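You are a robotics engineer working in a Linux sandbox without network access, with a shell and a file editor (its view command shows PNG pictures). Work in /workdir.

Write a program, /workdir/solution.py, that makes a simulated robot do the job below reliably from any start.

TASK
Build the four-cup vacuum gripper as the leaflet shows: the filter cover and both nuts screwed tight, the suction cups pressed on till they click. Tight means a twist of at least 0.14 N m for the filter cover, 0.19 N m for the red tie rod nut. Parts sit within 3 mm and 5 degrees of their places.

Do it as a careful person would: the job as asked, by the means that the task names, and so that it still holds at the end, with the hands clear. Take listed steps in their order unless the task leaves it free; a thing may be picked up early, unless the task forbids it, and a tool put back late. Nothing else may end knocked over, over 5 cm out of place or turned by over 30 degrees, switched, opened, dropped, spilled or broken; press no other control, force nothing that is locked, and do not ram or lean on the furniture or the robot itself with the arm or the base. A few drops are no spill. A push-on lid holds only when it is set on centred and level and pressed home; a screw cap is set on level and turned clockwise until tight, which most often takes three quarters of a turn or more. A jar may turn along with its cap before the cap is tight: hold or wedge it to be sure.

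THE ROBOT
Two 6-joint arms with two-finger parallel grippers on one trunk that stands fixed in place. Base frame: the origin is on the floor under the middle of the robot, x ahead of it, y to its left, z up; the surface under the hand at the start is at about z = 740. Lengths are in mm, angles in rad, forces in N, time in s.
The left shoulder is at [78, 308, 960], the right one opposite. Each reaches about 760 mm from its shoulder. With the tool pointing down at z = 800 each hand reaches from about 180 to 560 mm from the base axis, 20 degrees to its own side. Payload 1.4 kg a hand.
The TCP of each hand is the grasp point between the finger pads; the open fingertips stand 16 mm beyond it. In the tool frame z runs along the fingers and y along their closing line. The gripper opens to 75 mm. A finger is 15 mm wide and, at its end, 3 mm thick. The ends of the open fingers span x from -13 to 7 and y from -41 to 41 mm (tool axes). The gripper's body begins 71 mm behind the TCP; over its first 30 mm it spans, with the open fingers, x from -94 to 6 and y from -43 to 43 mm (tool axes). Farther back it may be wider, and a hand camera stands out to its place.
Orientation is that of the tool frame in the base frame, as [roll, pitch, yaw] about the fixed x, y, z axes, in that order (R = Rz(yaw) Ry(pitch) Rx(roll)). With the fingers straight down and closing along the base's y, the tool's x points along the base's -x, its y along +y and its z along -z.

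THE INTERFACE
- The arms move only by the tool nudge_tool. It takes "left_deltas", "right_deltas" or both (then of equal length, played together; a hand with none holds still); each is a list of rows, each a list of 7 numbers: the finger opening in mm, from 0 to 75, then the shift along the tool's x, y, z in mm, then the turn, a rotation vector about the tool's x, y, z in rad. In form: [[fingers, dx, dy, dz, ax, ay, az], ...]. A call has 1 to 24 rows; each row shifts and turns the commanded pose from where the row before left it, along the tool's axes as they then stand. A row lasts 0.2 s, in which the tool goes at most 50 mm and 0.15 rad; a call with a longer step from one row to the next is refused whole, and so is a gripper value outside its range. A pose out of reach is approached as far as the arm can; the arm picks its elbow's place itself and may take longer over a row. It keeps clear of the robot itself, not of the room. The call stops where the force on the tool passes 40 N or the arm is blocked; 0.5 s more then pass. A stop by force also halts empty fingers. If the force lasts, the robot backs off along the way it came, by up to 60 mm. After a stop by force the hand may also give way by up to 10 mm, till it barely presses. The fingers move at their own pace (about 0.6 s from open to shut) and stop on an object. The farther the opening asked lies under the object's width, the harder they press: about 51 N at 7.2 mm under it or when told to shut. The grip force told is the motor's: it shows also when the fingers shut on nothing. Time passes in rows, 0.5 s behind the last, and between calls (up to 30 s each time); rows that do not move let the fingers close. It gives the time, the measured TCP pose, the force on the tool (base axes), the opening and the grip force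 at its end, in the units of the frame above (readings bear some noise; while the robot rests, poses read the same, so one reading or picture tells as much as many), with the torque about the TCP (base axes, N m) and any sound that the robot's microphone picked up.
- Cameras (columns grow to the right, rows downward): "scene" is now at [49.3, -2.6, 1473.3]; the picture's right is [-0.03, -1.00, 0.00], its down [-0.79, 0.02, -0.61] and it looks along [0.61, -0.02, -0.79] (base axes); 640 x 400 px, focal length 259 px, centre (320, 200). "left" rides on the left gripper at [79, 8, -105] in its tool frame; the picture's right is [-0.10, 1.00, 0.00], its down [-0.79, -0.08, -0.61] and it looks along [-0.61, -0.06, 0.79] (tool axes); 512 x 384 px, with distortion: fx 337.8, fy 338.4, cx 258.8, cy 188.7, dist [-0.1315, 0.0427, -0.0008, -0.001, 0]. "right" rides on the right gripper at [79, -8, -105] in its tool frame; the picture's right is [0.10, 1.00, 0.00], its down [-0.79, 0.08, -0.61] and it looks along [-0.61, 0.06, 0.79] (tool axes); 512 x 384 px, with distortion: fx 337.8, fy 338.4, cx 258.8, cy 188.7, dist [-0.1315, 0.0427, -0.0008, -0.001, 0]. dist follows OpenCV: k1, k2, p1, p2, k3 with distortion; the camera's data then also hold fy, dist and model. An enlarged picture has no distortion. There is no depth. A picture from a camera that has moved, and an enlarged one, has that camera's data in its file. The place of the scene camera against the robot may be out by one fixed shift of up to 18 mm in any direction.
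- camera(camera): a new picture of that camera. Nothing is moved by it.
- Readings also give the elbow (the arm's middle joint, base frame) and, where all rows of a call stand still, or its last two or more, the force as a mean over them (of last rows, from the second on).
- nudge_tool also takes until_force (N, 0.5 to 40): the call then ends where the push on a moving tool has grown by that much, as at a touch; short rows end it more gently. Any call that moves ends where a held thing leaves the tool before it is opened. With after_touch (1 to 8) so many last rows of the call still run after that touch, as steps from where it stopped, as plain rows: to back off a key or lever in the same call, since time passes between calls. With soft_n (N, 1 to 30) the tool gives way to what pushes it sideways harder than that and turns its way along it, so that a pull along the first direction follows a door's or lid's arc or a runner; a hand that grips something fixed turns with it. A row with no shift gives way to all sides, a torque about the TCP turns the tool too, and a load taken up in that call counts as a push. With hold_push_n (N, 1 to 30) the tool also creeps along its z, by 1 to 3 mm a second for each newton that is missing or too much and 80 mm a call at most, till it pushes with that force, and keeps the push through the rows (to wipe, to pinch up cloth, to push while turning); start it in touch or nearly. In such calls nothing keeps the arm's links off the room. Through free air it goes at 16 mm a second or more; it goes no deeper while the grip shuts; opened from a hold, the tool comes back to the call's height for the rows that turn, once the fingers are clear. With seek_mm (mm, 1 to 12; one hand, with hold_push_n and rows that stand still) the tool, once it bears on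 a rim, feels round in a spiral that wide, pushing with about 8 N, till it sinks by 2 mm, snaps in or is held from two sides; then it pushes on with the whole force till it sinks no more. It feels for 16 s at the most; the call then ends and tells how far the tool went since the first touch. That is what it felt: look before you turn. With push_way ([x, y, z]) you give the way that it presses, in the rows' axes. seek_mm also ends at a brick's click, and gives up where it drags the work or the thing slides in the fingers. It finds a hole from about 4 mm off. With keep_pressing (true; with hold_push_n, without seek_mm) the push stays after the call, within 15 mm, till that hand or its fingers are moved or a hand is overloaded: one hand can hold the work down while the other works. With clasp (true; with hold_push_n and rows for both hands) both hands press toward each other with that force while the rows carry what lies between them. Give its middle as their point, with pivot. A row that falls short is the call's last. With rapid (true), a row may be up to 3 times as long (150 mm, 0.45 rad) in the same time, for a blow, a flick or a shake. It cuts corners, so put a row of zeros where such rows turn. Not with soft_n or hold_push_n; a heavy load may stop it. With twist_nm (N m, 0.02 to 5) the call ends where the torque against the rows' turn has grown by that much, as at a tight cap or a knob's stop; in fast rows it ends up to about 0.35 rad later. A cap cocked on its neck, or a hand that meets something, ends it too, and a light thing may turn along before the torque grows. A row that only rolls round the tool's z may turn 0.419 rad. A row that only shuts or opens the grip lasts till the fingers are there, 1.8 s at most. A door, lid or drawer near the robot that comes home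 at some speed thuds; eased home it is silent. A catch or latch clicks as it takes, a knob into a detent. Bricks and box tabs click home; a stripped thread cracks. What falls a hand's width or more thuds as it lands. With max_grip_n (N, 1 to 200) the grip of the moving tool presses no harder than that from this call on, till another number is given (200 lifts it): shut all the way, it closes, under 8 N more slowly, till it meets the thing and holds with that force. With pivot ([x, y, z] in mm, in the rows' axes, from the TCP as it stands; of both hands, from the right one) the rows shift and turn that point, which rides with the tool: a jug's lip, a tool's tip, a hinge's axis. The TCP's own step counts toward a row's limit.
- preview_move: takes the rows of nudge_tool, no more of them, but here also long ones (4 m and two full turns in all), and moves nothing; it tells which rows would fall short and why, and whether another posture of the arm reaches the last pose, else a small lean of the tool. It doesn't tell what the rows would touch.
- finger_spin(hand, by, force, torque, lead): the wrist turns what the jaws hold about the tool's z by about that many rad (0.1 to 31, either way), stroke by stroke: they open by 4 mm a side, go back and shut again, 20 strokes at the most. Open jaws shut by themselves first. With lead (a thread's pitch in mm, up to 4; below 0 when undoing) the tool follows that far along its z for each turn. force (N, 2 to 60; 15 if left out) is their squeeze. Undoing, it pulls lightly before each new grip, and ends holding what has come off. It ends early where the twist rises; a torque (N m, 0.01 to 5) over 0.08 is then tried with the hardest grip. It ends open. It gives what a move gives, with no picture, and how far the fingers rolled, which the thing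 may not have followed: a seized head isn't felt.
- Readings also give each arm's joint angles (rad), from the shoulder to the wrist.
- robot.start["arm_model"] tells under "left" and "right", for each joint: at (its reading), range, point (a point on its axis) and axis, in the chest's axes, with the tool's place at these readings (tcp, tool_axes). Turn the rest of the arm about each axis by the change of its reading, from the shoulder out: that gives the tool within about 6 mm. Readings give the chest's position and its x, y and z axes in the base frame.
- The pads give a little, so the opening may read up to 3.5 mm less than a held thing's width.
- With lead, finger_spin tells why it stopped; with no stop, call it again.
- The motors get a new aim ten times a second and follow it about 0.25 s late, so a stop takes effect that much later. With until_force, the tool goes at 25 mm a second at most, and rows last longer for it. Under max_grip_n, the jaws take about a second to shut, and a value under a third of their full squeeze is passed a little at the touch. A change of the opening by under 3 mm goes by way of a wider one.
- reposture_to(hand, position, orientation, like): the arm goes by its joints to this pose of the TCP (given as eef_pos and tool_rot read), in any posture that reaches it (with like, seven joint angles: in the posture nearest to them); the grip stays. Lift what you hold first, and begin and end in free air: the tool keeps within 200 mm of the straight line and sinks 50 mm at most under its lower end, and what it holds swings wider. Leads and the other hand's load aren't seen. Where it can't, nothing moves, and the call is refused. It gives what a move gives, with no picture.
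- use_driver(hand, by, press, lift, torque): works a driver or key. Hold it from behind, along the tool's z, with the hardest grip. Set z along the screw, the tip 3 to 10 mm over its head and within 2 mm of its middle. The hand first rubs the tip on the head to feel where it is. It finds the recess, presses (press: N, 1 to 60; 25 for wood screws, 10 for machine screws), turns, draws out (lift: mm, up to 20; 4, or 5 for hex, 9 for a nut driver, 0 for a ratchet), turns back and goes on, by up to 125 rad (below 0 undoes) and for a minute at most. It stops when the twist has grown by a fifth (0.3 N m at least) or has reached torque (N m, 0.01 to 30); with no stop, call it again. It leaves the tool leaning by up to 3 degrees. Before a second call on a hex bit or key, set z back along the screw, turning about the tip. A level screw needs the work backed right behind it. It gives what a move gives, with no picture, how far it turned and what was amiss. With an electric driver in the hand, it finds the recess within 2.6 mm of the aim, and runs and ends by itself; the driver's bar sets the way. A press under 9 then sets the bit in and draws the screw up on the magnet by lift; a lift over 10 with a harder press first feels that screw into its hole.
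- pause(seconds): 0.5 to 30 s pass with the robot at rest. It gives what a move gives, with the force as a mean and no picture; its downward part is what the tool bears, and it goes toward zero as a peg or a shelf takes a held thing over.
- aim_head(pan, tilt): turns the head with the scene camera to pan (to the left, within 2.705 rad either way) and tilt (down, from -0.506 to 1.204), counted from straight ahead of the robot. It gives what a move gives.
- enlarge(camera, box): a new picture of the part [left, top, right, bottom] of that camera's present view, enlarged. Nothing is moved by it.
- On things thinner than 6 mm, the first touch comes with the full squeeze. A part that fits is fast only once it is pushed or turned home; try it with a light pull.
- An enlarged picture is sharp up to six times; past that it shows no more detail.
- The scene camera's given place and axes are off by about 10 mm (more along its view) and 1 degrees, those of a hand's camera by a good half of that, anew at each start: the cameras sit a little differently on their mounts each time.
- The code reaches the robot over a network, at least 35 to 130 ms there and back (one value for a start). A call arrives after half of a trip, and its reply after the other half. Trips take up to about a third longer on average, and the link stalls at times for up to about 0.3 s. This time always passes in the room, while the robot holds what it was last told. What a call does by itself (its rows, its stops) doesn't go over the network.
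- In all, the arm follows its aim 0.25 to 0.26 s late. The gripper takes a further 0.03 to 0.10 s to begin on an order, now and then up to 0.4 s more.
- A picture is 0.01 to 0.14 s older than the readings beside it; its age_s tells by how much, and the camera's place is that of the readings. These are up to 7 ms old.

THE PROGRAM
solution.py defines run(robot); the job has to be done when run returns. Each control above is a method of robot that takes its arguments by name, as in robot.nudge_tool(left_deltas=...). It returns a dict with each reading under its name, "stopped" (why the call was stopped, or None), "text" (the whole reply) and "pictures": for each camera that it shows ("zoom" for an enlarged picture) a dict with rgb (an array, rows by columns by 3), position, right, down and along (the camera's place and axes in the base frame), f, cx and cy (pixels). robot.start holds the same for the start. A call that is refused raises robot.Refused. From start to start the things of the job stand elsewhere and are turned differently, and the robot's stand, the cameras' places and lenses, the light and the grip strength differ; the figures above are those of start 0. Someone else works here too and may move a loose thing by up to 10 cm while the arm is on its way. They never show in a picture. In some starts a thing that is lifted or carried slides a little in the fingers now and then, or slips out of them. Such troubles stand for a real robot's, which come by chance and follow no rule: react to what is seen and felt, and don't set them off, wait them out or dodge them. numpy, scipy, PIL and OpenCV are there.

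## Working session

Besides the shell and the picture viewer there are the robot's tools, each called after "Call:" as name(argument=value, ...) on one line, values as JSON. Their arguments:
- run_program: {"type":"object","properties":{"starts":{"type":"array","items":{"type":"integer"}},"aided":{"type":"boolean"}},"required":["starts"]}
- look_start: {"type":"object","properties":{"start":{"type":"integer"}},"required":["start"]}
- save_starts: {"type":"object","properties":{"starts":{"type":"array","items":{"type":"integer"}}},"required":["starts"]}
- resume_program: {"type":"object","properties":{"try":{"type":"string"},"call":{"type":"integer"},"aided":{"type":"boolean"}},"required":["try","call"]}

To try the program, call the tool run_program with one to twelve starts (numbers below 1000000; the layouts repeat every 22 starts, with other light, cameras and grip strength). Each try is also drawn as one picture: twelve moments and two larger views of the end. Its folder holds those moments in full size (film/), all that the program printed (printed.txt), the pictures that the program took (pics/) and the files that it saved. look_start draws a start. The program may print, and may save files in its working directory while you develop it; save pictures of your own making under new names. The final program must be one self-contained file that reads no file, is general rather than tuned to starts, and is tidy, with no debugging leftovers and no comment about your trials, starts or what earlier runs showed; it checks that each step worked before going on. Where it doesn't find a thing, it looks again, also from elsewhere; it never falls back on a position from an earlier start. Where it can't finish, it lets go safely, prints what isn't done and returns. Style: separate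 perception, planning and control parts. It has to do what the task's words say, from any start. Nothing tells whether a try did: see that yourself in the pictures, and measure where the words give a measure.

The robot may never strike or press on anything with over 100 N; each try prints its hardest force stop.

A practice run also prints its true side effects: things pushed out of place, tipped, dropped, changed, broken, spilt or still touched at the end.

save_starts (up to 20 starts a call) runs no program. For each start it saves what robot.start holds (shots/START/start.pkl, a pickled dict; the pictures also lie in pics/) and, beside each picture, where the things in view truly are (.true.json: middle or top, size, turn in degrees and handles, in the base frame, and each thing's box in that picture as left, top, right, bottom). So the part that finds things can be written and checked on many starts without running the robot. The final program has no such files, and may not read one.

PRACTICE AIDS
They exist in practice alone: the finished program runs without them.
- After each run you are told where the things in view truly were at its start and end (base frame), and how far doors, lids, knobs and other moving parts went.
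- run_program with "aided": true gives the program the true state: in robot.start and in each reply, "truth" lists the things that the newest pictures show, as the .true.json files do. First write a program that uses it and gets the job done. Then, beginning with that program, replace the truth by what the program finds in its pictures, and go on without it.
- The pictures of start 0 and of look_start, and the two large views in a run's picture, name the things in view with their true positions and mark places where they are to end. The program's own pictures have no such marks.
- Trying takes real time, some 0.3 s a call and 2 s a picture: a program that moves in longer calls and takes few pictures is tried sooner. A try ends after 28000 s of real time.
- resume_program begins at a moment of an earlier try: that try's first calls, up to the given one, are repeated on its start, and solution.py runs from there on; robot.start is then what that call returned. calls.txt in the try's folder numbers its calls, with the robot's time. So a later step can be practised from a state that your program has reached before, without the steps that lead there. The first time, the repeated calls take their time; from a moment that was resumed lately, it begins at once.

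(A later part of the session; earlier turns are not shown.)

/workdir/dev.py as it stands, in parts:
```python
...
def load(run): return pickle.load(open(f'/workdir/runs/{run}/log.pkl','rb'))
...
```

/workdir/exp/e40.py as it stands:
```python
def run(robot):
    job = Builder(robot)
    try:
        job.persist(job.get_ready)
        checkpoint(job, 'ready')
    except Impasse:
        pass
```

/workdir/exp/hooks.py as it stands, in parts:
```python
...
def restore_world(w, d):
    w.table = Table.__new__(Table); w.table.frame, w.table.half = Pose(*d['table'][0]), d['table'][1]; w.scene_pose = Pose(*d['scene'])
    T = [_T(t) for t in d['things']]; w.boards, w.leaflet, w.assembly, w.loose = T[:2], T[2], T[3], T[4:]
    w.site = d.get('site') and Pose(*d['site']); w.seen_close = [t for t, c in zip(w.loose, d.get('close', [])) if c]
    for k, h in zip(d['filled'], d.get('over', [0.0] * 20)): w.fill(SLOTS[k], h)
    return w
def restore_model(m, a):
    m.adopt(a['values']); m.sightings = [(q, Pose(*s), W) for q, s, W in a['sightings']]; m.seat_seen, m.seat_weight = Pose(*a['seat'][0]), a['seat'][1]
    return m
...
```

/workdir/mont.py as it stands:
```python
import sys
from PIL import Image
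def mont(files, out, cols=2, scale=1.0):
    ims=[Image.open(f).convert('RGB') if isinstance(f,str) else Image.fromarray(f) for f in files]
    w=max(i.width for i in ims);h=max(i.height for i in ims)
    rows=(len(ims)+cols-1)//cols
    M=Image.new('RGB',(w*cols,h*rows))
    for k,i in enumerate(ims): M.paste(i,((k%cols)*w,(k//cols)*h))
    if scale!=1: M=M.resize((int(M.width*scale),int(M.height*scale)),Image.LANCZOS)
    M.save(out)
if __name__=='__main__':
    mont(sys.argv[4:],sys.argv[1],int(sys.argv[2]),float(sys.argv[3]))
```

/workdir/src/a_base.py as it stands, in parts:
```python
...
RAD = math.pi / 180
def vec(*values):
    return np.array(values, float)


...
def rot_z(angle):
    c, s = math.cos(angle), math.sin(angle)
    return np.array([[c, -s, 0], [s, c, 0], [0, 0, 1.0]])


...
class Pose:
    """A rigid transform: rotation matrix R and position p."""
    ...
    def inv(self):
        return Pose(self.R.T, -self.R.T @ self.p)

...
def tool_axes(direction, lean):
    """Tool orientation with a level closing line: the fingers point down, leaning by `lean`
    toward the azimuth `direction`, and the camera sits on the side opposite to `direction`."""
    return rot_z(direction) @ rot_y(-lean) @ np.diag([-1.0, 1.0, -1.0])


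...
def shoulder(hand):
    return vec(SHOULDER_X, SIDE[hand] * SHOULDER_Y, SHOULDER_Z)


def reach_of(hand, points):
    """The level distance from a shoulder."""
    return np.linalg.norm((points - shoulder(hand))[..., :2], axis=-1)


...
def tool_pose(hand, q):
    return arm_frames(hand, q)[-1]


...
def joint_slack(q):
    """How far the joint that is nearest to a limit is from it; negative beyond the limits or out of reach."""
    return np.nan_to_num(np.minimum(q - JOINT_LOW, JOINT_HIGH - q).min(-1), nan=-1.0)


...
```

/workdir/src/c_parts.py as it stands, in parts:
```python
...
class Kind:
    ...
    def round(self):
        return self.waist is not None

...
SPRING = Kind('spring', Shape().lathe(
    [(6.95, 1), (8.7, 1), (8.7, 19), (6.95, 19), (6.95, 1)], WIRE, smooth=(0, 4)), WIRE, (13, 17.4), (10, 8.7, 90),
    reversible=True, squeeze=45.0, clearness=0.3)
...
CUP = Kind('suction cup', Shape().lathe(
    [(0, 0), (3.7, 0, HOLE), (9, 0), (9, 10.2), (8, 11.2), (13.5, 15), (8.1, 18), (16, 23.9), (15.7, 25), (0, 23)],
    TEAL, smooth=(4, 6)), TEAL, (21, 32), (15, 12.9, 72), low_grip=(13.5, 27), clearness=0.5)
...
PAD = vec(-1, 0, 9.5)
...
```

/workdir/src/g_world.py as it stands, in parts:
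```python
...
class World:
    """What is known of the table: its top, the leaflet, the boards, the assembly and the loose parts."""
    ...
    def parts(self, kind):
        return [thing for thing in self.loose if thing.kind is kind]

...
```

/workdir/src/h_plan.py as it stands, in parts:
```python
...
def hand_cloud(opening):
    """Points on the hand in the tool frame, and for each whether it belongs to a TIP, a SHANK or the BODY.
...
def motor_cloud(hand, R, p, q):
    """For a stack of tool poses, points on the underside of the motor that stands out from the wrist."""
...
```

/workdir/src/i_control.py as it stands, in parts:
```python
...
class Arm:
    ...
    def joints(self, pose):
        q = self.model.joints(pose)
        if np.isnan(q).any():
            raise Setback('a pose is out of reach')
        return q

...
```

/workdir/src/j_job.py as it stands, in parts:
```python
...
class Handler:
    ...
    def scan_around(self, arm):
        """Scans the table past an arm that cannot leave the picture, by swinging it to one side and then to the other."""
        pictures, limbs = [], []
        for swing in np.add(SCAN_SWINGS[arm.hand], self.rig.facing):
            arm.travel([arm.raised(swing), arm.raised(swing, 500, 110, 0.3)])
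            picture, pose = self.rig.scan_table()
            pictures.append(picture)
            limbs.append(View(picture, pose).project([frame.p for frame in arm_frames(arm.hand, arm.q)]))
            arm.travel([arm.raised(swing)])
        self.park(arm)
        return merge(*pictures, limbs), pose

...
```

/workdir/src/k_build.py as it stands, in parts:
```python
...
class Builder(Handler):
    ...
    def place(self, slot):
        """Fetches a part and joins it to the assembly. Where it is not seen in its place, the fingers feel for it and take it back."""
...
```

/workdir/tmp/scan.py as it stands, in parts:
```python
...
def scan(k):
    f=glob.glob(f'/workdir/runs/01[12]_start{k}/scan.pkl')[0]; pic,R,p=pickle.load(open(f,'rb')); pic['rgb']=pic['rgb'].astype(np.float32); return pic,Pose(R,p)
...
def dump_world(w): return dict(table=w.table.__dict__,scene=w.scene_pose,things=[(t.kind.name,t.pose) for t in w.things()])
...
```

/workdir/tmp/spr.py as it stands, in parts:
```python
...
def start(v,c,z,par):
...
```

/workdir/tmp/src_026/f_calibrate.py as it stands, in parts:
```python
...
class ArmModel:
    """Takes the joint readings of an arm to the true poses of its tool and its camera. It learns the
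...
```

Call:
run_program(starts=[21,20,43], aided=true)

```text
start 21: the program ran to its end; ended at 22 s after 21 calls; force stops 0; side effects: none; picture: runs/029_start21/film.png
truly, at the start (base frame, mm): gripper flange middle [247.0, 421.0, 796.0], turned -52.0 degrees; filter element middle [317.0, 483.0, 753.0], turned -99.0 degrees; spacer tube middle [-2.0, 736.0, 770.0], turned -80.0 degrees; spacer tube middle [49.0, 660.0, 770.0], turned 57.0 degrees; carrier bar middle [319.0, 656.0, 758.0], turned -43.0 degrees; keeper bar middle [252.0, 633.0, 751.0], turned -40.0 degrees; coil spring middle [410.0, 127.0, 758.0], turned 15.0 degrees; cup plunger middle [433.0, 177.0, 778.0], turned -111.0 degrees; coil spring middle [410.0, 484.0, 750.0], turned 139.0 degrees; cup plunger middle [523.0, 407.0, 770.0], turned 135.0 degrees; coil spring middle [505.0, 20.0, 749.0], turned -131.0 degrees; cup plunger middle [576.0, 360.0, 770.0], turned -165.0 degrees; coil spring middle [778.0, 360.0, 750.0], turned -124.0 degrees; cup plunger middle [409.0, 413.0, 770.0], turned -117.0 degrees; filter cover middle [-77.0, 614.0, 760.0], turned 84.0 degrees; red tie rod nut middle [308.0, 270.0, 755.0], turned -23.0 degrees
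truly, at the end (base frame, mm): gripper flange middle [247.0, 421.0, 796.0], turned -52.0 degrees; filter element middle [317.0, 483.0, 753.0], turned -99.0 degrees; spacer tube middle [-2.0, 736.0, 770.0], turned -80.0 degrees; carrier bar middle [319.0, 656.0, 758.0], turned -43.0 degrees; keeper bar middle [252.0, 633.0, 751.0], turned -40.0 degrees; coil spring middle [410.0, 127.0, 758.0], turned 15.0 degrees; cup plunger middle [433.0, 177.0, 778.0], turned -111.0 degrees; coil spring middle [410.0, 484.0, 750.0], turned 139.0 degrees; cup plunger middle [523.0, 407.0, 770.0], turned 135.0 degrees; coil spring middle [505.0, 20.0, 749.0], turned -131.0 degrees; cup plunger middle [576.0, 360.0, 770.0], turned -165.0 degrees; coil spring middle [778.0, 360.0, 750.0], turned -124.0 degrees; cup plunger middle [409.0, 413.0, 770.0], turned -117.0 degrees; filter cover middle [-77.0, 614.0, 760.0], turned 84.0 degrees; red tie rod nut middle [308.0, 270.0, 755.0], turned -23.0 degrees; red tie rod nut middle [233.0, 249.0, 755.0], turned 139.0 degrees
Setback: a pose is out of reach.
Setback: a pose is out of reach.
Setback: a pose is out of reach.
Setback: a pose is out of reach.
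Setback: a pose is out of reach.
Setback: a pose is out of reach.
Setback: a pose is out of reach.

start 20: the program ran to its end; ended at 157 s after 115 calls; force stops 0; side effects: none; picture: runs/029_start20/film.png
truly, at the start (base frame, mm): gripper flange middle [531.0, 129.0, 796.0], turned -46.0 degrees; filter element middle [331.0, 70.0, 753.0], turned 72.0 degrees; spacer tube middle [372.0, 231.0, 762.0], turned -63.0 degrees; spacer tube middle [539.0, 250.0, 750.0], turned 177.0 degrees; carrier bar middle [515.0, 532.0, 765.0], turned -21.0 degrees; keeper bar middle [387.0, 407.0, 752.0], turned -10.0 degrees; coil spring middle [327.0, -208.0, 758.0], turned 0.0 degrees; cup plunger middle [355.0, 10.0, 770.0], turned 22.0 degrees; coil spring middle [565.0, -33.0, 750.0], turned 66.0 degrees; cup plunger middle [446.0, -76.0, 770.0], turned -85.0 degrees; coil spring middle [655.0, -58.0, 750.0], turned 81.0 degrees; cup plunger middle [699.0, -274.0, 770.0], turned 18.0 degrees; coil spring middle [608.0, -120.0, 749.0], turned -103.0 degrees; cup plunger middle [579.0, -313.0, 778.0], turned -173.0 degrees; filter cover middle [395.0, 331.0, 760.0], turned -116.0 degrees; red tie rod nut middle [345.0, -41.0, 755.0], turned -87.0 degrees
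truly, at the end (base frame, mm): gripper flange middle [531.0, 129.0, 796.0], turned -46.0 degrees; filter element middle [331.0, 70.0, 753.0], turned 72.0 degrees; spacer tube middle [372.0, 231.0, 762.0], turned -63.0 degrees; spacer tube middle [539.0, 250.0, 750.0], turned 177.0 degrees; carrier bar middle [515.0, 532.0, 765.0], turned -21.0 degrees; keeper bar middle [387.0, 407.0, 752.0], turned -10.0 degrees; coil spring middle [327.0, -208.0, 758.0], turned 0.0 degrees; cup plunger middle [355.0, 10.0, 770.0], turned 22.0 degrees; coil spring middle [565.0, -33.0, 750.0], turned 66.0 degrees; cup plunger middle [446.0, -76.0, 770.0], turned -85.0 degrees; coil spring middle [655.0, -58.0, 750.0], turned 81.0 degrees; cup plunger middle [699.0, -274.0, 770.0], turned 18.0 degrees; coil spring middle [608.0, -120.0, 749.0], turned -103.0 degrees; cup plunger middle [579.0, -313.0, 778.0], turned -173.0 degrees; filter cover middle [395.0, 331.0, 760.0], turned -116.0 degrees; red tie rod nut middle [345.0, -41.0, 755.0], turned -87.0 degrees

start 43: the program ran to its end; ended at 22 s after 21 calls; force stops 0; side effects: none; picture: runs/029_start43/film.png
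truly, at the start (base frame, mm): gripper flange middle [247.0, 421.0, 796.0], turned -52.0 degrees; filter element middle [317.0, 483.0, 753.0], turned -99.0 degrees; spacer tube middle [-2.0, 736.0, 770.0], turned -80.0 degrees; spacer tube middle [49.0, 660.0, 770.0], turned 57.0 degrees; carrier bar middle [319.0, 656.0, 758.0], turned -43.0 degrees; keeper bar middle [252.0, 633.0, 751.0], turned -40.0 degrees; coil spring middle [410.0, 127.0, 758.0], turned 15.0 degrees; cup plunger middle [433.0, 177.0, 778.0], turned -111.0 degrees; coil spring middle [410.0, 484.0, 750.0], turned 139.0 degrees; cup plunger middle [523.0, 407.0, 770.0], turned 135.0 degrees; coil spring middle [505.0, 20.0, 749.0], turned -131.0 degrees; cup plunger middle [576.0, 360.0, 770.0], turned -165.0 degrees; coil spring middle [778.0, 360.0, 750.0], turned -124.0 degrees; cup plunger middle [409.0, 413.0, 770.0], turned -117.0 degrees; filter cover middle [-77.0, 614.0, 760.0], turned 84.0 degrees; red tie rod nut middle [308.0, 270.0, 755.0], turned -23.0 degrees
truly, at the end (base frame, mm): gripper flange middle [247.0, 421.0, 796.0], turned -52.0 degrees; filter element middle [317.0, 483.0, 753.0], turned -99.0 degrees; spacer tube middle [-2.0, 736.0, 770.0], turned -80.0 degrees; carrier bar middle [319.0, 656.0, 758.0], turned -43.0 degrees; keeper bar middle [252.0, 633.0, 751.0], turned -40.0 degrees; coil spring middle [410.0, 127.0, 758.0], turned 15.0 degrees; cup plunger middle [433.0, 177.0, 778.0], turned -111.0 degrees; coil spring middle [410.0, 484.0, 750.0], turned 139.0 degrees; cup plunger middle [523.0, 407.0, 770.0], turned 135.0 degrees; coil spring middle [505.0, 20.0, 749.0], turned -131.0 degrees; cup plunger middle [576.0, 360.0, 770.0], turned -165.0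 degrees; coil spring middle [778.0, 360.0, 750.0], turned -124.0 degrees; cup plunger middle [409.0, 413.0, 770.0], turned -117.0 degrees; filter cover middle [-77.0, 614.0, 760.0], turned 84.0 degrees; red tie rod nut middle [308.0, 270.0, 755.0], turned -23.0 degrees; red tie rod nut middle [233.0, 249.0, 755.0], turned 139.0 degrees
Setback: a pose is out of reach.
Setback: a pose is out of reach.
Setback: a pose is out of reach.
Setback: a pose is out of reach.
Setback: a pose is out of reach.
Setback: a pose is out of reach.
Setback: a pose is out of reach.
```

```bash
cd /workdir && ./py -c "
from dev import *
m=ArmModel('left')
for r,h,l in [(500,110,.3),(480,90,.3),(470,90,.4),(450,70,.3),(500,70,.5),(500,90,.55),(520,90,.7),(290,190,.55)]:
    print(r,h,l,m.joints(Pose(tool_axes(0,l),shoulder('left')+(r,0,h))))
print(tool_pose('left',vec(0,.55,.9,math.pi-1.45-.3,1.57,0)).p-shoulder('left'))
"; cat tmp/l0.txt | tail -8
```

```text
500 110 0.3 [-0. nan nan nan nan -0.]
480 90 0.3 [-0. nan nan nan nan -0.]
470 90 0.4 [-0.    0.82  0.37  1.55  1.57 -0.  ]
450 70 0.3 [-0.    0.74  0.59  1.51  1.57 -0.  ]
500 70 0.5 [-0.    0.71  0.68  1.24  1.57 -0.  ]
500 90 0.55 [-0.    0.68  0.67  1.24  1.57 -0.  ]
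520 90 0.7 [-0.    0.55  0.94  0.93  1.57 -0.  ]
290 190 0.55 [-0.   -0.07  1.22  1.43  1.57 -0.  ]
[422.95  -0.13  71.58]
022_start3 10s 3.1 [ 0.03 -0.7 ] [0.79, 0.77, 0.84] n 13 scale 1.0041 med 0.5 p80 0.6 [] []
022_start6 10s 3.1 [-0.07 -0.08] [0.62, 0.77, 0.78] n 13 scale 1.0045 med 0.5 p80 0.9 [] []
025_start22 11s -7.6 [0.26 0.27] [0.72, 0.72, 0.78] n 13 scale 1.0049 med 0.4 p80 0.5 [] []
025_start24 11s 5.4 [-0.43  0.17] [0.68, 0.74, 0.79] n 13 scale 1.0034 med 0.5 p80 0.8 [] []
025_start26 10s -2.8 [0.09 0.9 ] [0.71, 0.73, 0.78] n 13 scale 1.0034 med 0.7 p80 0.9 [] []
025_start31 9s 2.1 [-0.29 -0.4 ] [0.76, 0.73, 0.81] n 12 scale 1.0038 med 0.4 p80 0.5 [('spring', 1)] ['spring[  73. -184.    0.]', 'plunger[-8.  4.  8.]']
025_start36 10s -6.4 [-0.49  0.22] [0.7, 0.77, 0.81] n 13 scale 1.0031 med 0.6 p80 0.9 [] []
025_start38 10s -21.7 [-0.02 -0.74] [0.76, 0.79, 0.83] n 13 scale 1.0040 med 0.6 p80 0.9 [] ['plunger[-8.  3.  8.]']
```

```bash
cd /workdir && sed -i 's/arm.raised(swing, 500, 110, 0.3)/arm.raised(swing, 520, 90, 0.7)/' src/j_job.py && ./mk.sh src/*.py exp/hooks.py exp/e40.py; grep -v '\[\] \[\]' tmp/l0.txt; echo; grep -v '\[\] \[\]' tmp/lev_prev.txt; (./py tmp/lev.py 1 2 > tmp/l1.txt 2>&1 &)
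```

```text
s16 10s -10.1 [-1.11 -0.73] [0.68, 0.74, 0.77] n 13 scale 1.0031 med 0.7 p80 1.3 [] ['plunger[-7.  3.  8.]']
025_start31 9s 2.1 [-0.29 -0.4 ] [0.76, 0.73, 0.81] n 12 scale 1.0038 med 0.4 p80 0.5 [('spring', 1)] ['spring[  73. -184.    0.]', 'plunger[-8.  4.  8.]']
025_start38 10s -21.7 [-0.02 -0.74] [0.76, 0.79, 0.83] n 13 scale 1.0040 med 0.6 p80 0.9 [] ['plunger[-8.  3.  8.]']

025_start31 8s 2.1 [-0.29 -0.4 ] [0.76, 0.73, 0.81] n 12 scale 1.0042 med 0.3 p80 0.5 [('spring', 1)] ['spring[  73. -184.    1.]', 'plunger[-8.  3.  8.]']
025_start38 8s -21.7 [-0.02 -0.74] [0.76, 0.79, 0.83] n 13 scale 1.0046 med 0.7 p80 1.0 [] ['plunger[-7.  3.  8.]']
s9 10s 0.5 [-1.22 -0.02] [0.77, 0.71, 0.81] n 12 scale 1.0040 med 0.3 p80 0.4 [('spring', 1)] ['spring[  70. -185.    1.]', 'plunger[-7.  4.  8.]']
s16 12s -11.0 [-1.14 -0.88] [0.68, 0.74, 0.77] n 13 scale 1.0043 med 0.7 p80 1.1 [] ['plunger[-7.  3.  8.]']
```

Call:
run_program(starts=[21,65], aided=true)

```text
start 21: the program ran to its end; ended at 152 s after 133 calls; force stops 0; side effects: none; picture: runs/030_start21/film.png
truly, at the start (base frame, mm): gripper flange middle [247.0, 421.0, 796.0], turned -52.0 degrees; filter element middle [317.0, 483.0, 753.0], turned -99.0 degrees; spacer tube middle [-2.0, 736.0, 770.0], turned -80.0 degrees; spacer tube middle [49.0, 660.0, 770.0], turned 57.0 degrees; carrier bar middle [319.0, 656.0, 758.0], turned -43.0 degrees; keeper bar middle [252.0, 633.0, 751.0], turned -40.0 degrees; coil spring middle [410.0, 127.0, 758.0], turned 15.0 degrees; cup plunger middle [433.0, 177.0, 778.0], turned -111.0 degrees; coil spring middle [410.0, 484.0, 750.0], turned 139.0 degrees; cup plunger middle [523.0, 407.0, 770.0], turned 135.0 degrees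; coil spring middle [505.0, 20.0, 749.0], turned -131.0 degrees; cup plunger middle [576.0, 360.0, 770.0], turned -165.0 degrees; coil spring middle [778.0, 360.0, 750.0], turned -124.0 degrees; cup plunger middle [409.0, 413.0, 770.0], turned -117.0 degrees; filter cover middle [-77.0, 614.0, 760.0], turned 84.0 degrees; red tie rod nut middle [308.0, 270.0, 755.0], turned -23.0 degrees
truly, at the end (base frame, mm): gripper flange middle [247.0, 421.0, 796.0], turned -52.0 degrees; filter element middle [317.0, 483.0, 753.0], turned -99.0 degrees; spacer tube middle [-2.0, 736.0, 770.0], turned -80.0 degrees; spacer tube middle [49.0, 660.0, 770.0], turned 57.0 degrees; carrier bar middle [319.0, 656.0, 758.0], turned -43.0 degrees; keeper bar middle [252.0, 633.0, 751.0], turned -40.0 degrees; coil spring middle [410.0, 127.0, 758.0], turned 15.0 degrees; cup plunger middle [433.0, 177.0, 778.0], turned -111.0 degrees; coil spring middle [410.0, 484.0, 750.0], turned 139.0 degrees; cup plunger middle [523.0, 407.0, 770.0], turned 135.0 degrees; coil spring middle [505.0, 20.0, 749.0], turned -131.0 degrees; cup plunger middle [576.0, 360.0, 770.0], turned -165.0 degrees; coil spring middle [778.0, 360.0, 750.0], turned -124.0 degrees; cup plunger middle [409.0, 413.0, 770.0], turned -117.0 degrees; filter cover middle [-77.0, 614.0, 760.0], turned 84.0 degrees; red tie rod nut middle [308.0, 270.0, 755.0], turned -23.0 degrees

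start 65: the program ran to its end; ended at 164 s after 132 calls; force stops 0; side effects: none; picture: runs/030_start65/film.png
truly, at the start (base frame, mm): gripper flange middle [247.0, 421.0, 796.0], turned -52.0 degrees; filter element middle [317.0, 483.0, 753.0], turned -99.0 degrees; spacer tube middle [-2.0, 736.0, 770.0], turned -80.0 degrees; spacer tube middle [50.0, 660.0, 770.0], turned 57.0 degrees; carrier bar middle [319.0, 656.0, 758.0], turned -43.0 degrees; keeper bar middle [252.0, 633.0, 751.0], turned -40.0 degrees; coil spring middle [410.0, 127.0, 758.0], turned 15.0 degrees; cup plunger middle [433.0, 177.0, 778.0], turned -111.0 degrees; coil spring middle [410.0, 484.0, 750.0], turned 139.0 degrees; cup plunger middle [523.0, 407.0, 770.0], turned 135.0 degrees; coil spring middle [505.0, 20.0, 749.0], turned -131.0 degrees; cup plunger middle [576.0, 360.0, 770.0], turned -165.0 degrees; coil spring middle [778.0, 360.0, 750.0], turned -124.0 degrees; cup plunger middle [409.0, 413.0, 770.0], turned -117.0 degrees; filter cover middle [-77.0, 614.0, 760.0], turned 84.0 degrees; red tie rod nut middle [308.0, 270.0, 755.0], turned -23.0 degrees
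truly, at the end (base frame, mm): gripper flange middle [247.0, 421.0, 796.0], turned -52.0 degrees; filter element middle [317.0, 483.0, 753.0], turned -99.0 degrees; carrier bar middle [319.0, 656.0, 758.0], turned -43.0 degrees; keeper bar middle [252.0, 633.0, 751.0], turned -40.0 degrees; coil spring middle [410.0, 127.0, 758.0], turned 15.0 degrees; cup plunger middle [433.0, 177.0, 778.0], turned -111.0 degrees; coil spring middle [410.0, 484.0, 750.0], turned 139.0 degrees; cup plunger middle [523.0, 407.0, 770.0], turned 135.0 degrees; coil spring middle [505.0, 20.0, 749.0], turned -131.0 degrees; cup plunger middle [576.0, 360.0, 770.0], turned -165.0 degrees; coil spring middle [778.0, 360.0, 750.0], turned -124.0 degrees; cup plunger middle [409.0, 413.0, 770.0], turned -117.0 degrees; filter cover middle [-77.0, 614.0, 760.0], turned 84.0 degrees; red tie rod nut middle [308.0, 270.0, 755.0], turned -23.0 degrees; red tie rod nut middle [233.0, 249.0, 755.0], turned 139.0 degrees; suction cup middle [647.0, 417.0, 752.0], turned 7.0 degrees
```

```bash
cd /workdir && cat runs/030_start21/log.txt runs/030_start65/log.txt runs/029_start20/log.txt; ls runs/030_start21/*scan.jpg; ./py -c "
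import cv2,glob
f=sorted(glob.glob('runs/030_start21/*scan.jpg'))[-1]; im=cv2.imread(f); print(im.shape); cv2.imwrite('tmp/a.png',cv2.resize(im,None,fx=.75,fy=.75,interpolation=cv2.INTER_AREA))"
```

```text
[40 24s] SURVEY missing [] 
[94 128s] calibrated 13 [0.65 1.29 1.02 0.7  1.04 0.64 1.33 1.12 1.72 1.7  1.36 2.01 0.76]
[133 152s] SURVEY missing [] 
[133 152s] CHECKPOINT ready
[40 26s] SURVEY missing [] 
[93 138s] calibrated 13 [1.61 1.89 0.75 1.22 1.34 1.87 1.12 1.79 1.53 0.8  2.38 1.11 1.93]
[132 164s] SURVEY missing [] 
[132 164s] CHECKPOINT ready
[19 5s] SURVEY missing [] TRUE[ 19.5 -10.1   0. ] tilt0 yaw-46.0
[57 85s] calibrated 10 [3.05 1.64 0.82 1.44 2.37 2.05 1.29 1.81 1.92 2.18]
[97 149s] calibrated 10 [1.1  0.8  2.25 1.63 1.66 1.68 1.2  1.79 1.41 1.49]
[115 155s] SURVEY missing [] TRUE[ 19.5 -10.1  -0. ] tilt0 yaw-46.0
[115 155s] CHECKPOINT ready
runs/030_start21/v0040_scan.jpg
runs/030_start21/v0133_scan.jpg
(872, 2560, 3)
```

View /workdir/tmp/a.png

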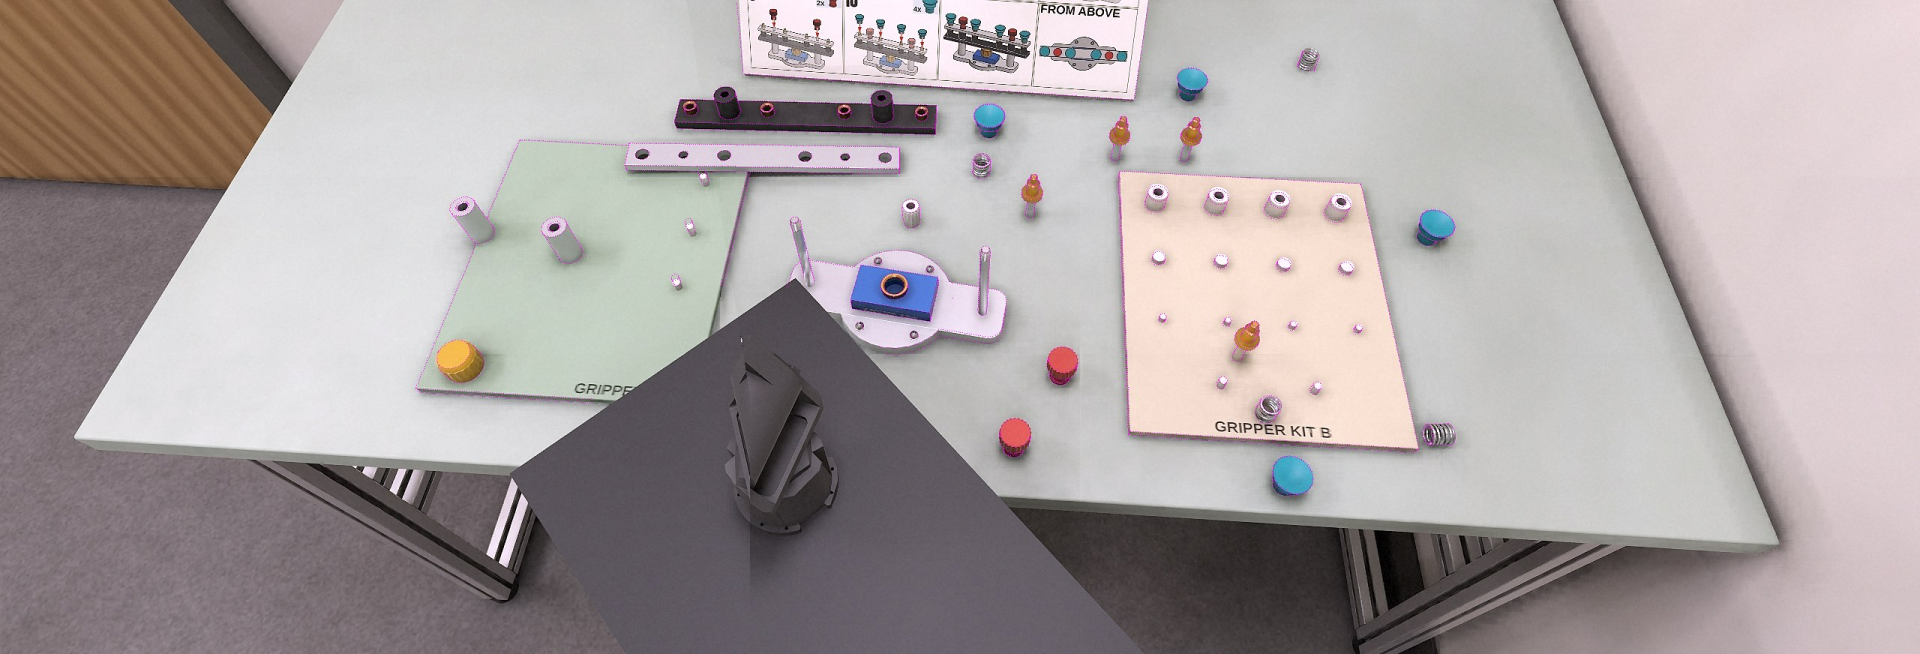

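```bash
cd /workdir && ./py - <<'E'
from dev import *
from tmp.scan import dump_world
for k,d in ((20,'029_start20'),(21,'030_start21')):
    w=restore_world(World(0),pickle.load(open(glob.glob(f'runs/{d}/state_*.pkl')[0],'rb'))); pickle.dump(dump_world(w),open(f'tmp/world{k}.pkl','wb')); print(w.table.frame.p,w.table.frame.yaw/RAD,w.table.half)
E
grep -v '\[\] \[\]' tmp/l1.txt; (./py tmp/mock.py 0 1 2 3 4 5 6 7 8 9 10 > tmp/m1.txt 2>&1 &); ./py tmp/mock.py 21 -v; ./py tmp/mock.py 11 12 13 14 15 16 17 18 19 20 > tmp/m2.txt 2>&1; cat tmp/m1.txt tmp/m2.txt | cut -c1-420
```

```text
[227.12 108.35 740.  ] 0.23118477554736164 700.8733658449291
[148.63 290.58 740.  ] 43.3165226346962 700.0533099815439
s9 10s 0.5 [-1.22 -0.02] [0.77, 0.71, 0.81] n 12 scale 1.0036 med 0.4 p80 0.5 [('spring', 1)] ['spring[  70. -185.   -0.]', 'plunger[-8.  4.  8.]']
21 left 12 sim 381 cpu 11 legs 11 maxcost 2.5 | SITE [309.56 469.74 740.  ] 124 ['filter element'] 
   PLAN filter element [330.93 487.8  752.99] l d0 l0 s0 o33 > l d15 l0 s0 o33 1.0 final 
   PLAN flange [259.64 426.19 796.  ] l d-52 l18 s18 o55 > l d124 l18 s18 o55 0.2 final 
   PLAN filter element [-110.  695.  753.] l d15 l0 s0 o33 > l d0 l0 s0 o33 0.0 final 
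   PLAN filter cover [-63.11 624.07 759.77] l d15 l0 s0 o48 > l d75 l0 s0 o38 0.8 final 
   PLAN spacer [ 64.27 668.59 770.  ] l d0 l0 s0 o39 > l d120 l0 s0 o39 0.1 final 
   PLAN spacer [ 13.51 744.95 770.01] l d0 l0 s0 o39 > l d150 l0 s0 o39 0.1 final 
   PLAN carrier bar [334.8  660.87 758.15] l20 d136 l-12 s-12 o43 > l20 d124 l-12 s-12 o49 1.6 final 
   PLAN spring [420.26 130.05 758.  ] l d0 l0 s0 o34 > l d90 l0 s0 o34 0.0 final 
   PLAN spring [423.27 487.67 750.  ] l d-45 l-6 s-6 o34 > l d-60 l-6 s-6 o34 0.2 final 
   PLAN spring [514.46  20.45 748.7 ] l d-41 l42 s-48 o34 > l d15 l-36 s-36 o28 2.5 stop 
   PLAN spring [-185.  710.  750.] l d30 l0 s0 o34 > l d-90 l0 s0 o34 0.0 final | HINDRANCE None | SETBACK no way was found to handle the spring | HINDRANCE None | SETBACK no way was found to handle the spring | HINDRANCE None | SETBACK no way was found to handle the spring | HINDRANCE None | SETBACK no way was found to handle the spring | HINDRANCE None | SETBACK no way was found to handle the spring | HINDRANCE None | SETBACK no way was found to handle the spring | HINDRANCE None | SETBACK no way was found to handle the spring
0 left 0 sim 945 cpu 18 legs 27 maxcost 2.4 | SITE [306.62  16.8  740.  ] 90 ['filter cover', 'spring']
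1 left 0 sim 1041 cpu 21 legs 29 maxcost 4.1 | SITE [387.45 124.44 740.  ] 80 ['spacer', 'spacer']
2 left 0 sim 982 cpu 22 legs 29 maxcost 2.2 | SITE [352.93  33.26 740.  ] 60 ['filter cover']
3 left 0 sim 915 cpu 18 legs 26 maxcost 2.2 | SITE [379.    54.08 740.  ] 70 ['nut']
4 left 0 sim 1022 cpu 25 legs 30 maxcost 5.4 | SITE [385.72  15.74 740.  ] 80 ['suction cup', 'spacer', 'spring']
5 left 0 sim 918 cpu 19 legs 25 maxcost 1.8 | SITE [411.12  51.98 740.  ] 90 []
6 left 0 sim 906 cpu 20 legs 25 maxcost 3.1 | SITE [437.04 203.44 740.  ] 80 []
7 left 0 sim 956 cpu 25 legs 27 maxcost 2.2 | SITE [347.37 128.16 740.  ] 80 []
8 left 0 sim 1034 cpu 23 legs 29 maxcost 3.6 | SITE [320.44  54.78 740.  ] 80 ['suction cup', 'suction cup']
9 left 0 sim 1034 cpu 26 legs 30 maxcost 3.5 | SITE [359.04  64.6  740.  ] 70 ['filter cover', 'nut']
10 left 0 sim 885 cpu 15 legs 24 maxcost 1.0 | SITE [395.35 183.88 740.  ] 100 []
11 left 0 sim 939 cpu 20 legs 27 maxcost 2.6 | SITE [321.85 114.2  740.  ] 80 ['suction cup']
12 left 0 sim 1031 cpu 23 legs 29 maxcost 2.3 | SITE [362.42 126.03 740.  ] 70 []
13 left 0 sim 997 cpu 23 legs 28 maxcost 3.8 | SITE [315.15  75.79 740.  ] 70 ['spacer']
14 left 0 sim 960 cpu 22 legs 27 maxcost 3.2 | SITE [379.61 -91.88 740.  ] 120 ['suction cup']
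15 left 0 sim 1125 cpu 27 legs 32 maxcost 3.8 | SITE [396.69  89.46 740.  ] 60 ['suction cup', 'filter cover', 'spacer']
16 left 0 sim 1075 cpu 29 legs 30 maxcost 3.5 | SITE [397.74 154.71 740.  ] 90 []
17 left 0 sim 912 cpu 19 legs 25 maxcost 2.5 | SITE [384.75 -31.68 740.  ] 110 ['spacer']
18 left 0 sim 961 cpu 19 legs 26 maxcost 2.5 | SITE [353.95  94.01 740.  ] 80 ['filter cover']
19 left 0 sim 958 cpu 20 legs 28 maxcost 2.4 | SITE [440.12 197.6  740.  ] 100 []
20 left 0 sim 1063 cpu 23 legs 31 maxcost 4.2 | SITE [426.92 158.28 740.  ] 90 []
```

```bash
cd /workdir && cat > tmp/r1.py <<'E'
from dev import *
m=ArmModel('left')
def maxreach(R,z,pt=PAD):
    best=None
    for r in np.arange(500,800,2.):
        pose=Pose(R,shoulder('left')*(1,1,0)+(r,0,z)-R@pt); q=m.joints(pose)
        if joint_slack(q)>0: best=(r,q,pose)
    return best
for roll in (0,15,30,45,60,75,90,120,180):
  for lean in (42,48,54,60,66,72):
    R=tool_axes(0,lean*RAD)@rot_z(roll*RAD)
    b=maxreach(R,757)
    if b:
        pts,lv=hand_cloud(26); z=b[2](pts)[:,2]-740
        print(roll,lean,b[0],b[1],'low',[round(z[lv==k].min()) for k in range(3)],'motor',round(motor_cloud('left',b[2].R[None],b[2].p[None],b[1][None])[0,:,2].min()-740),'cant',round(math.asin(abs(R[2,1]))/RAD))
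E
./py tmp/r1.py; ./py -c "
from dev import *
s=pickle.load(open('shots/21/start.pkl','rb')); print([(j['range']) for j in s['arm_model']['left']['joints']] if 'joints' in s['arm_model']['left'] else s['arm_model']['left'])
for d in ('030_start21','030_start65'):
  st=pickle.load(open(glob.glob(f'runs/{d}/state_*.pkl')[0],'rb')); w=restore_world(World(0),st); m=restore_model(ArmModel('left'),st['arms']['left'])
  for t in w.parts(SPRING)+w.parts(CUP): print(t.kind.name,t.middle,reach_of('left',m.place.inv()(t.middle)))
"
```

```text
0 42 670.0 [-0.    1.48  0.38  0.54  1.57 -0.  ] low [7, 21, 38] motor 169 cant 0
0 48 692.0 [-0.    1.51  0.37  0.41  1.57 -0.  ] low [7, 19, 23] motor 163 cant 0
0 54 712.0 [-0.    1.56  0.34  0.29  1.57 -0.  ] low [8, 18, 8] motor 154 cant 0
0 60 728.0 [-0.    1.58  0.39  0.12  1.57 -0.  ] low [8, 17, -7] motor 143 cant 0
0 66 742.0 [-0.    1.63  0.38 -0.02  1.57 -0.  ] low [8, 15, -24] motor 131 cant 0
0 72 752.0 [-0.    1.66  0.39 -0.18  1.57 -0.  ] low [8, 14, -40] motor 116 cant 0
15 42 670.0 [ 0.02  1.46  0.43  0.51  1.58 -0.25] low [5, 18, 37] motor 168 cant 10
15 48 692.0 [ 0.02  1.5   0.41  0.38  1.59 -0.25] low [5, 16, 21] motor 161 cant 11
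15 54 712.0 [ 0.02  1.54  0.38  0.26  1.59 -0.25] low [4, 14, 6] motor 153 cant 12
15 60 728.0 [ 0.02  1.57  0.42  0.1   1.59 -0.25] low [4, 13, -9] motor 142 cant 13
15 66 742.0 [ 0.02  1.62  0.39 -0.04  1.59 -0.25] low [4, 11, -26] motor 129 cant 14
15 72 752.0 [ 0.02  1.66  0.4  -0.19  1.59 -0.26] low [5, 9, -42] motor 115 cant 14
30 42 674.0 [ 0.04  1.49  0.38  0.53  1.6  -0.5 ] low [3, 15, 39] motor 166 cant 20
30 48 694.0 [ 0.04  1.49  0.44  0.37  1.6  -0.5 ] low [2, 13, 24] motor 158 cant 22
30 54 714.0 [ 0.04  1.55  0.39  0.25  1.6  -0.5 ] low [2, 11, 9] motor 149 cant 24
30 60 730.0 [ 0.04  1.59  0.39  0.1   1.6  -0.51] low [2, 9, -6] motor 138 cant 26
30 66 742.0 [ 0.04  1.61  0.44 -0.06  1.6  -0.51] low [2, 7, -21] motor 125 cant 27
30 72 752.0 [ 0.04  1.66  0.41 -0.2   1.61 -0.51] low [2, 6, -38] motor 111 cant 28
45 42 678.0 [ 0.05  1.48  0.41  0.51  1.61 -0.75] low [1, 13, 38] motor 161 cant 28
45 48 700.0 [ 0.05  1.55  0.33  0.41  1.61 -0.75] low [1, 11, 31] motor 153 cant 32
45 54 718.0 [ 0.05  1.58  0.34  0.26  1.61 -0.76] low [0, 9, 17] motor 144 cant 35
45 60 732.0 [ 0.05  1.59  0.41  0.08  1.62 -0.76] low [0, 7, 3] motor 132 cant 38
45 66 744.0 [ 0.05  1.63  0.42 -0.07  1.62 -0.76] low [0, 5, -12] motor 119 cant 40
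45 72 752.0 [ 0.05  1.67  0.43 -0.23  1.62 -0.77] low [0, 3, -26] motor 104 cant 42
60 42 684.0 [ 0.06  1.49  0.42  0.49  1.61 -1.  ] low [1, 12, 35] motor 155 cant 35
60 48 704.0 [ 0.06  1.53  0.41  0.36  1.62 -1.  ] low [0, 10, 27] motor 147 cant 40
60 54 722.0 [ 0.06  1.58  0.37  0.24  1.62 -1.01] low [-1, 8, 18] motor 136 cant 44
60 60 736.0 [ 0.06  1.62  0.38  0.09  1.63 -1.02] low [-1, 5, 10] motor 124 cant 49
60 66 746.0 [ 0.06  1.64  0.42 -0.08  1.63 -1.02] low [-1, 3, 2] motor 111 cant 52
60 72 754.0 [ 0.06  1.71  0.37 -0.21  1.63 -1.03] low [-1, 2, -11] motor 96 cant 55
75 42 692.0 [ 0.07  1.52  0.39  0.49  1.62 -1.26] low [1, 12, 33] motor 148 cant 40
75 48 710.0 [ 0.07  1.53  0.42  0.34  1.62 -1.26] low [0, 10, 25] motor 139 cant 46
75 54 726.0 [ 0.07  1.57  0.42  0.19  1.63 -1.27] low [-1, 7, 16] motor 128 cant 51
75 60 740.0 [ 0.07  1.64  0.36  0.08  1.63 -1.27] low [-1, 5, 8] motor 115 cant 57
75 66 748.0 [ 0.07  1.66  0.43 -0.11  1.64 -1.28] low [-1, 3, 0] motor 101 cant 62
75 72 754.0 [ 0.07  1.71  0.41 -0.25  1.64 -1.29] low [-1, 0, -8] motor 86 cant 67
90 42 700.0 [ 0.07  1.53  0.39  0.48  1.62 -1.52] low [2, 13, 33] motor 141 cant 42
90 48 718.0 [ 0.07  1.58  0.36  0.35  1.63 -1.52] low [1, 11, 25] motor 131 cant 48
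90 54 732.0 [ 0.07  1.6   0.4   0.19  1.63 -1.53] low [0, 8, 17] motor 119 cant 54
90 60 744.0 [ 0.07  1.66  0.37  0.06  1.63 -1.53] low [0, 6, 9] motor 106 cant 60
90 66 752.0 [ 0.07  1.71  0.35 -0.09  1.64 -1.54] low [0, 4, 1] motor 91 cant 66
90 72 756.0 [ 0.07  1.77  0.34 -0.24  1.64 -1.55] low [0, 1, -7] motor 76 cant 72
120 42 716.0 [ 0.06  1.57  0.37  0.46  1.61 -2.05] low [1, 4, 6] motor 126 cant 35
120 48 730.0 [ 0.06  1.58  0.43  0.28  1.62 -2.05] low [0, -3, -5] motor 115 cant 40
120 54 742.0 [ 0.06  1.62  0.44  0.13  1.62 -2.06] low [-2, -12, -16] motor 102 cant 44
120 60 688.0 [ 0.07  1.3   1.24 -0.46  1.63 -2.06] low [-4, -21, -27] motor 87 cant 49
120 66 596.0 [ 0.09  1.14  1.83 -0.99  1.65 -2.06] low [-6, -30, -37] motor 72 cant 52
{'at': [-0.09128, -0.06458, 0.0, 1.96088, 1.24966, 1.57376, -0.09058], 'range': [[-2.58309, 3.01942], [-1.53589, 2.05949], [0.0, 0.0], [0.03491, 3.05433], [-1.53589, 1.53589], [0.03491, 3.10669], [-2.05949, 2.05949]], 'point': [[60.0, 300.0, -40.9], [79.9, 301.8, 0.0], [79.9, 301.8, 0.0], [63.0, 300.2, 263.5], [313.2, 323.2, 242.0], [352.3, 326.8, 167.8], [312.8, 323.3, 132.7]], 'axis': [[0.0, 0.0, -1.0], [-0.0912, 0.9958, 0.0], [0.0, 0.0, 0.0], [-0.0912, 0.9958, 0.0], [-0.0912, 0.9958, 0.0], [0.9958, 0.0912, -0.0042], [0.0045, -0.0025, 1.0]], 'slides': [False, False, False, False, False, False, False], 'tcp': [268.2, 323.6, 1.9], 'tool_axes': [[-1.0, -0.0008, 0.0045], [-0.0008, 1.0, 0.0025], [-0.0045, 0.0025, -1.0]]}
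spring [423.27 487.67 750.  ] 396.91950139148236
spring [420.26 130.05 758.  ] 390.2660770205171
spring [790.68 358.02 748.68] 721.2861041870165
spring [514.46  20.45 748.7 ] 526.2460247797528
suction cup [689.81 140.59 752.49] 639.8308504505321
suction cup [466.19 522.45 752.5 ] 451.2247665808429
suction cup [661.19 417.65 752.5 ] 600.7270804291647
suction cup [385.82  80.66 752.51] 386.01959308912444
spring [768.8  339.77 748.69] 720.5323281082068
spring [401.68 107.99 758.  ] 390.4803750729861
spring [497.03  -0.69 748.7 ] 526.4965415556292
spring [400.73 465.48 750.  ] 396.7191797758563
suction cup [639.48 398.   752.46] 600.7095686824927
suction cup [367.74  58.18 752.45] 386.2523533756315
suction cup [443.41 500.9  752.46] 451.22254482911455
suction cup [671.01 121.49 752.47] 639.8847857046965
```

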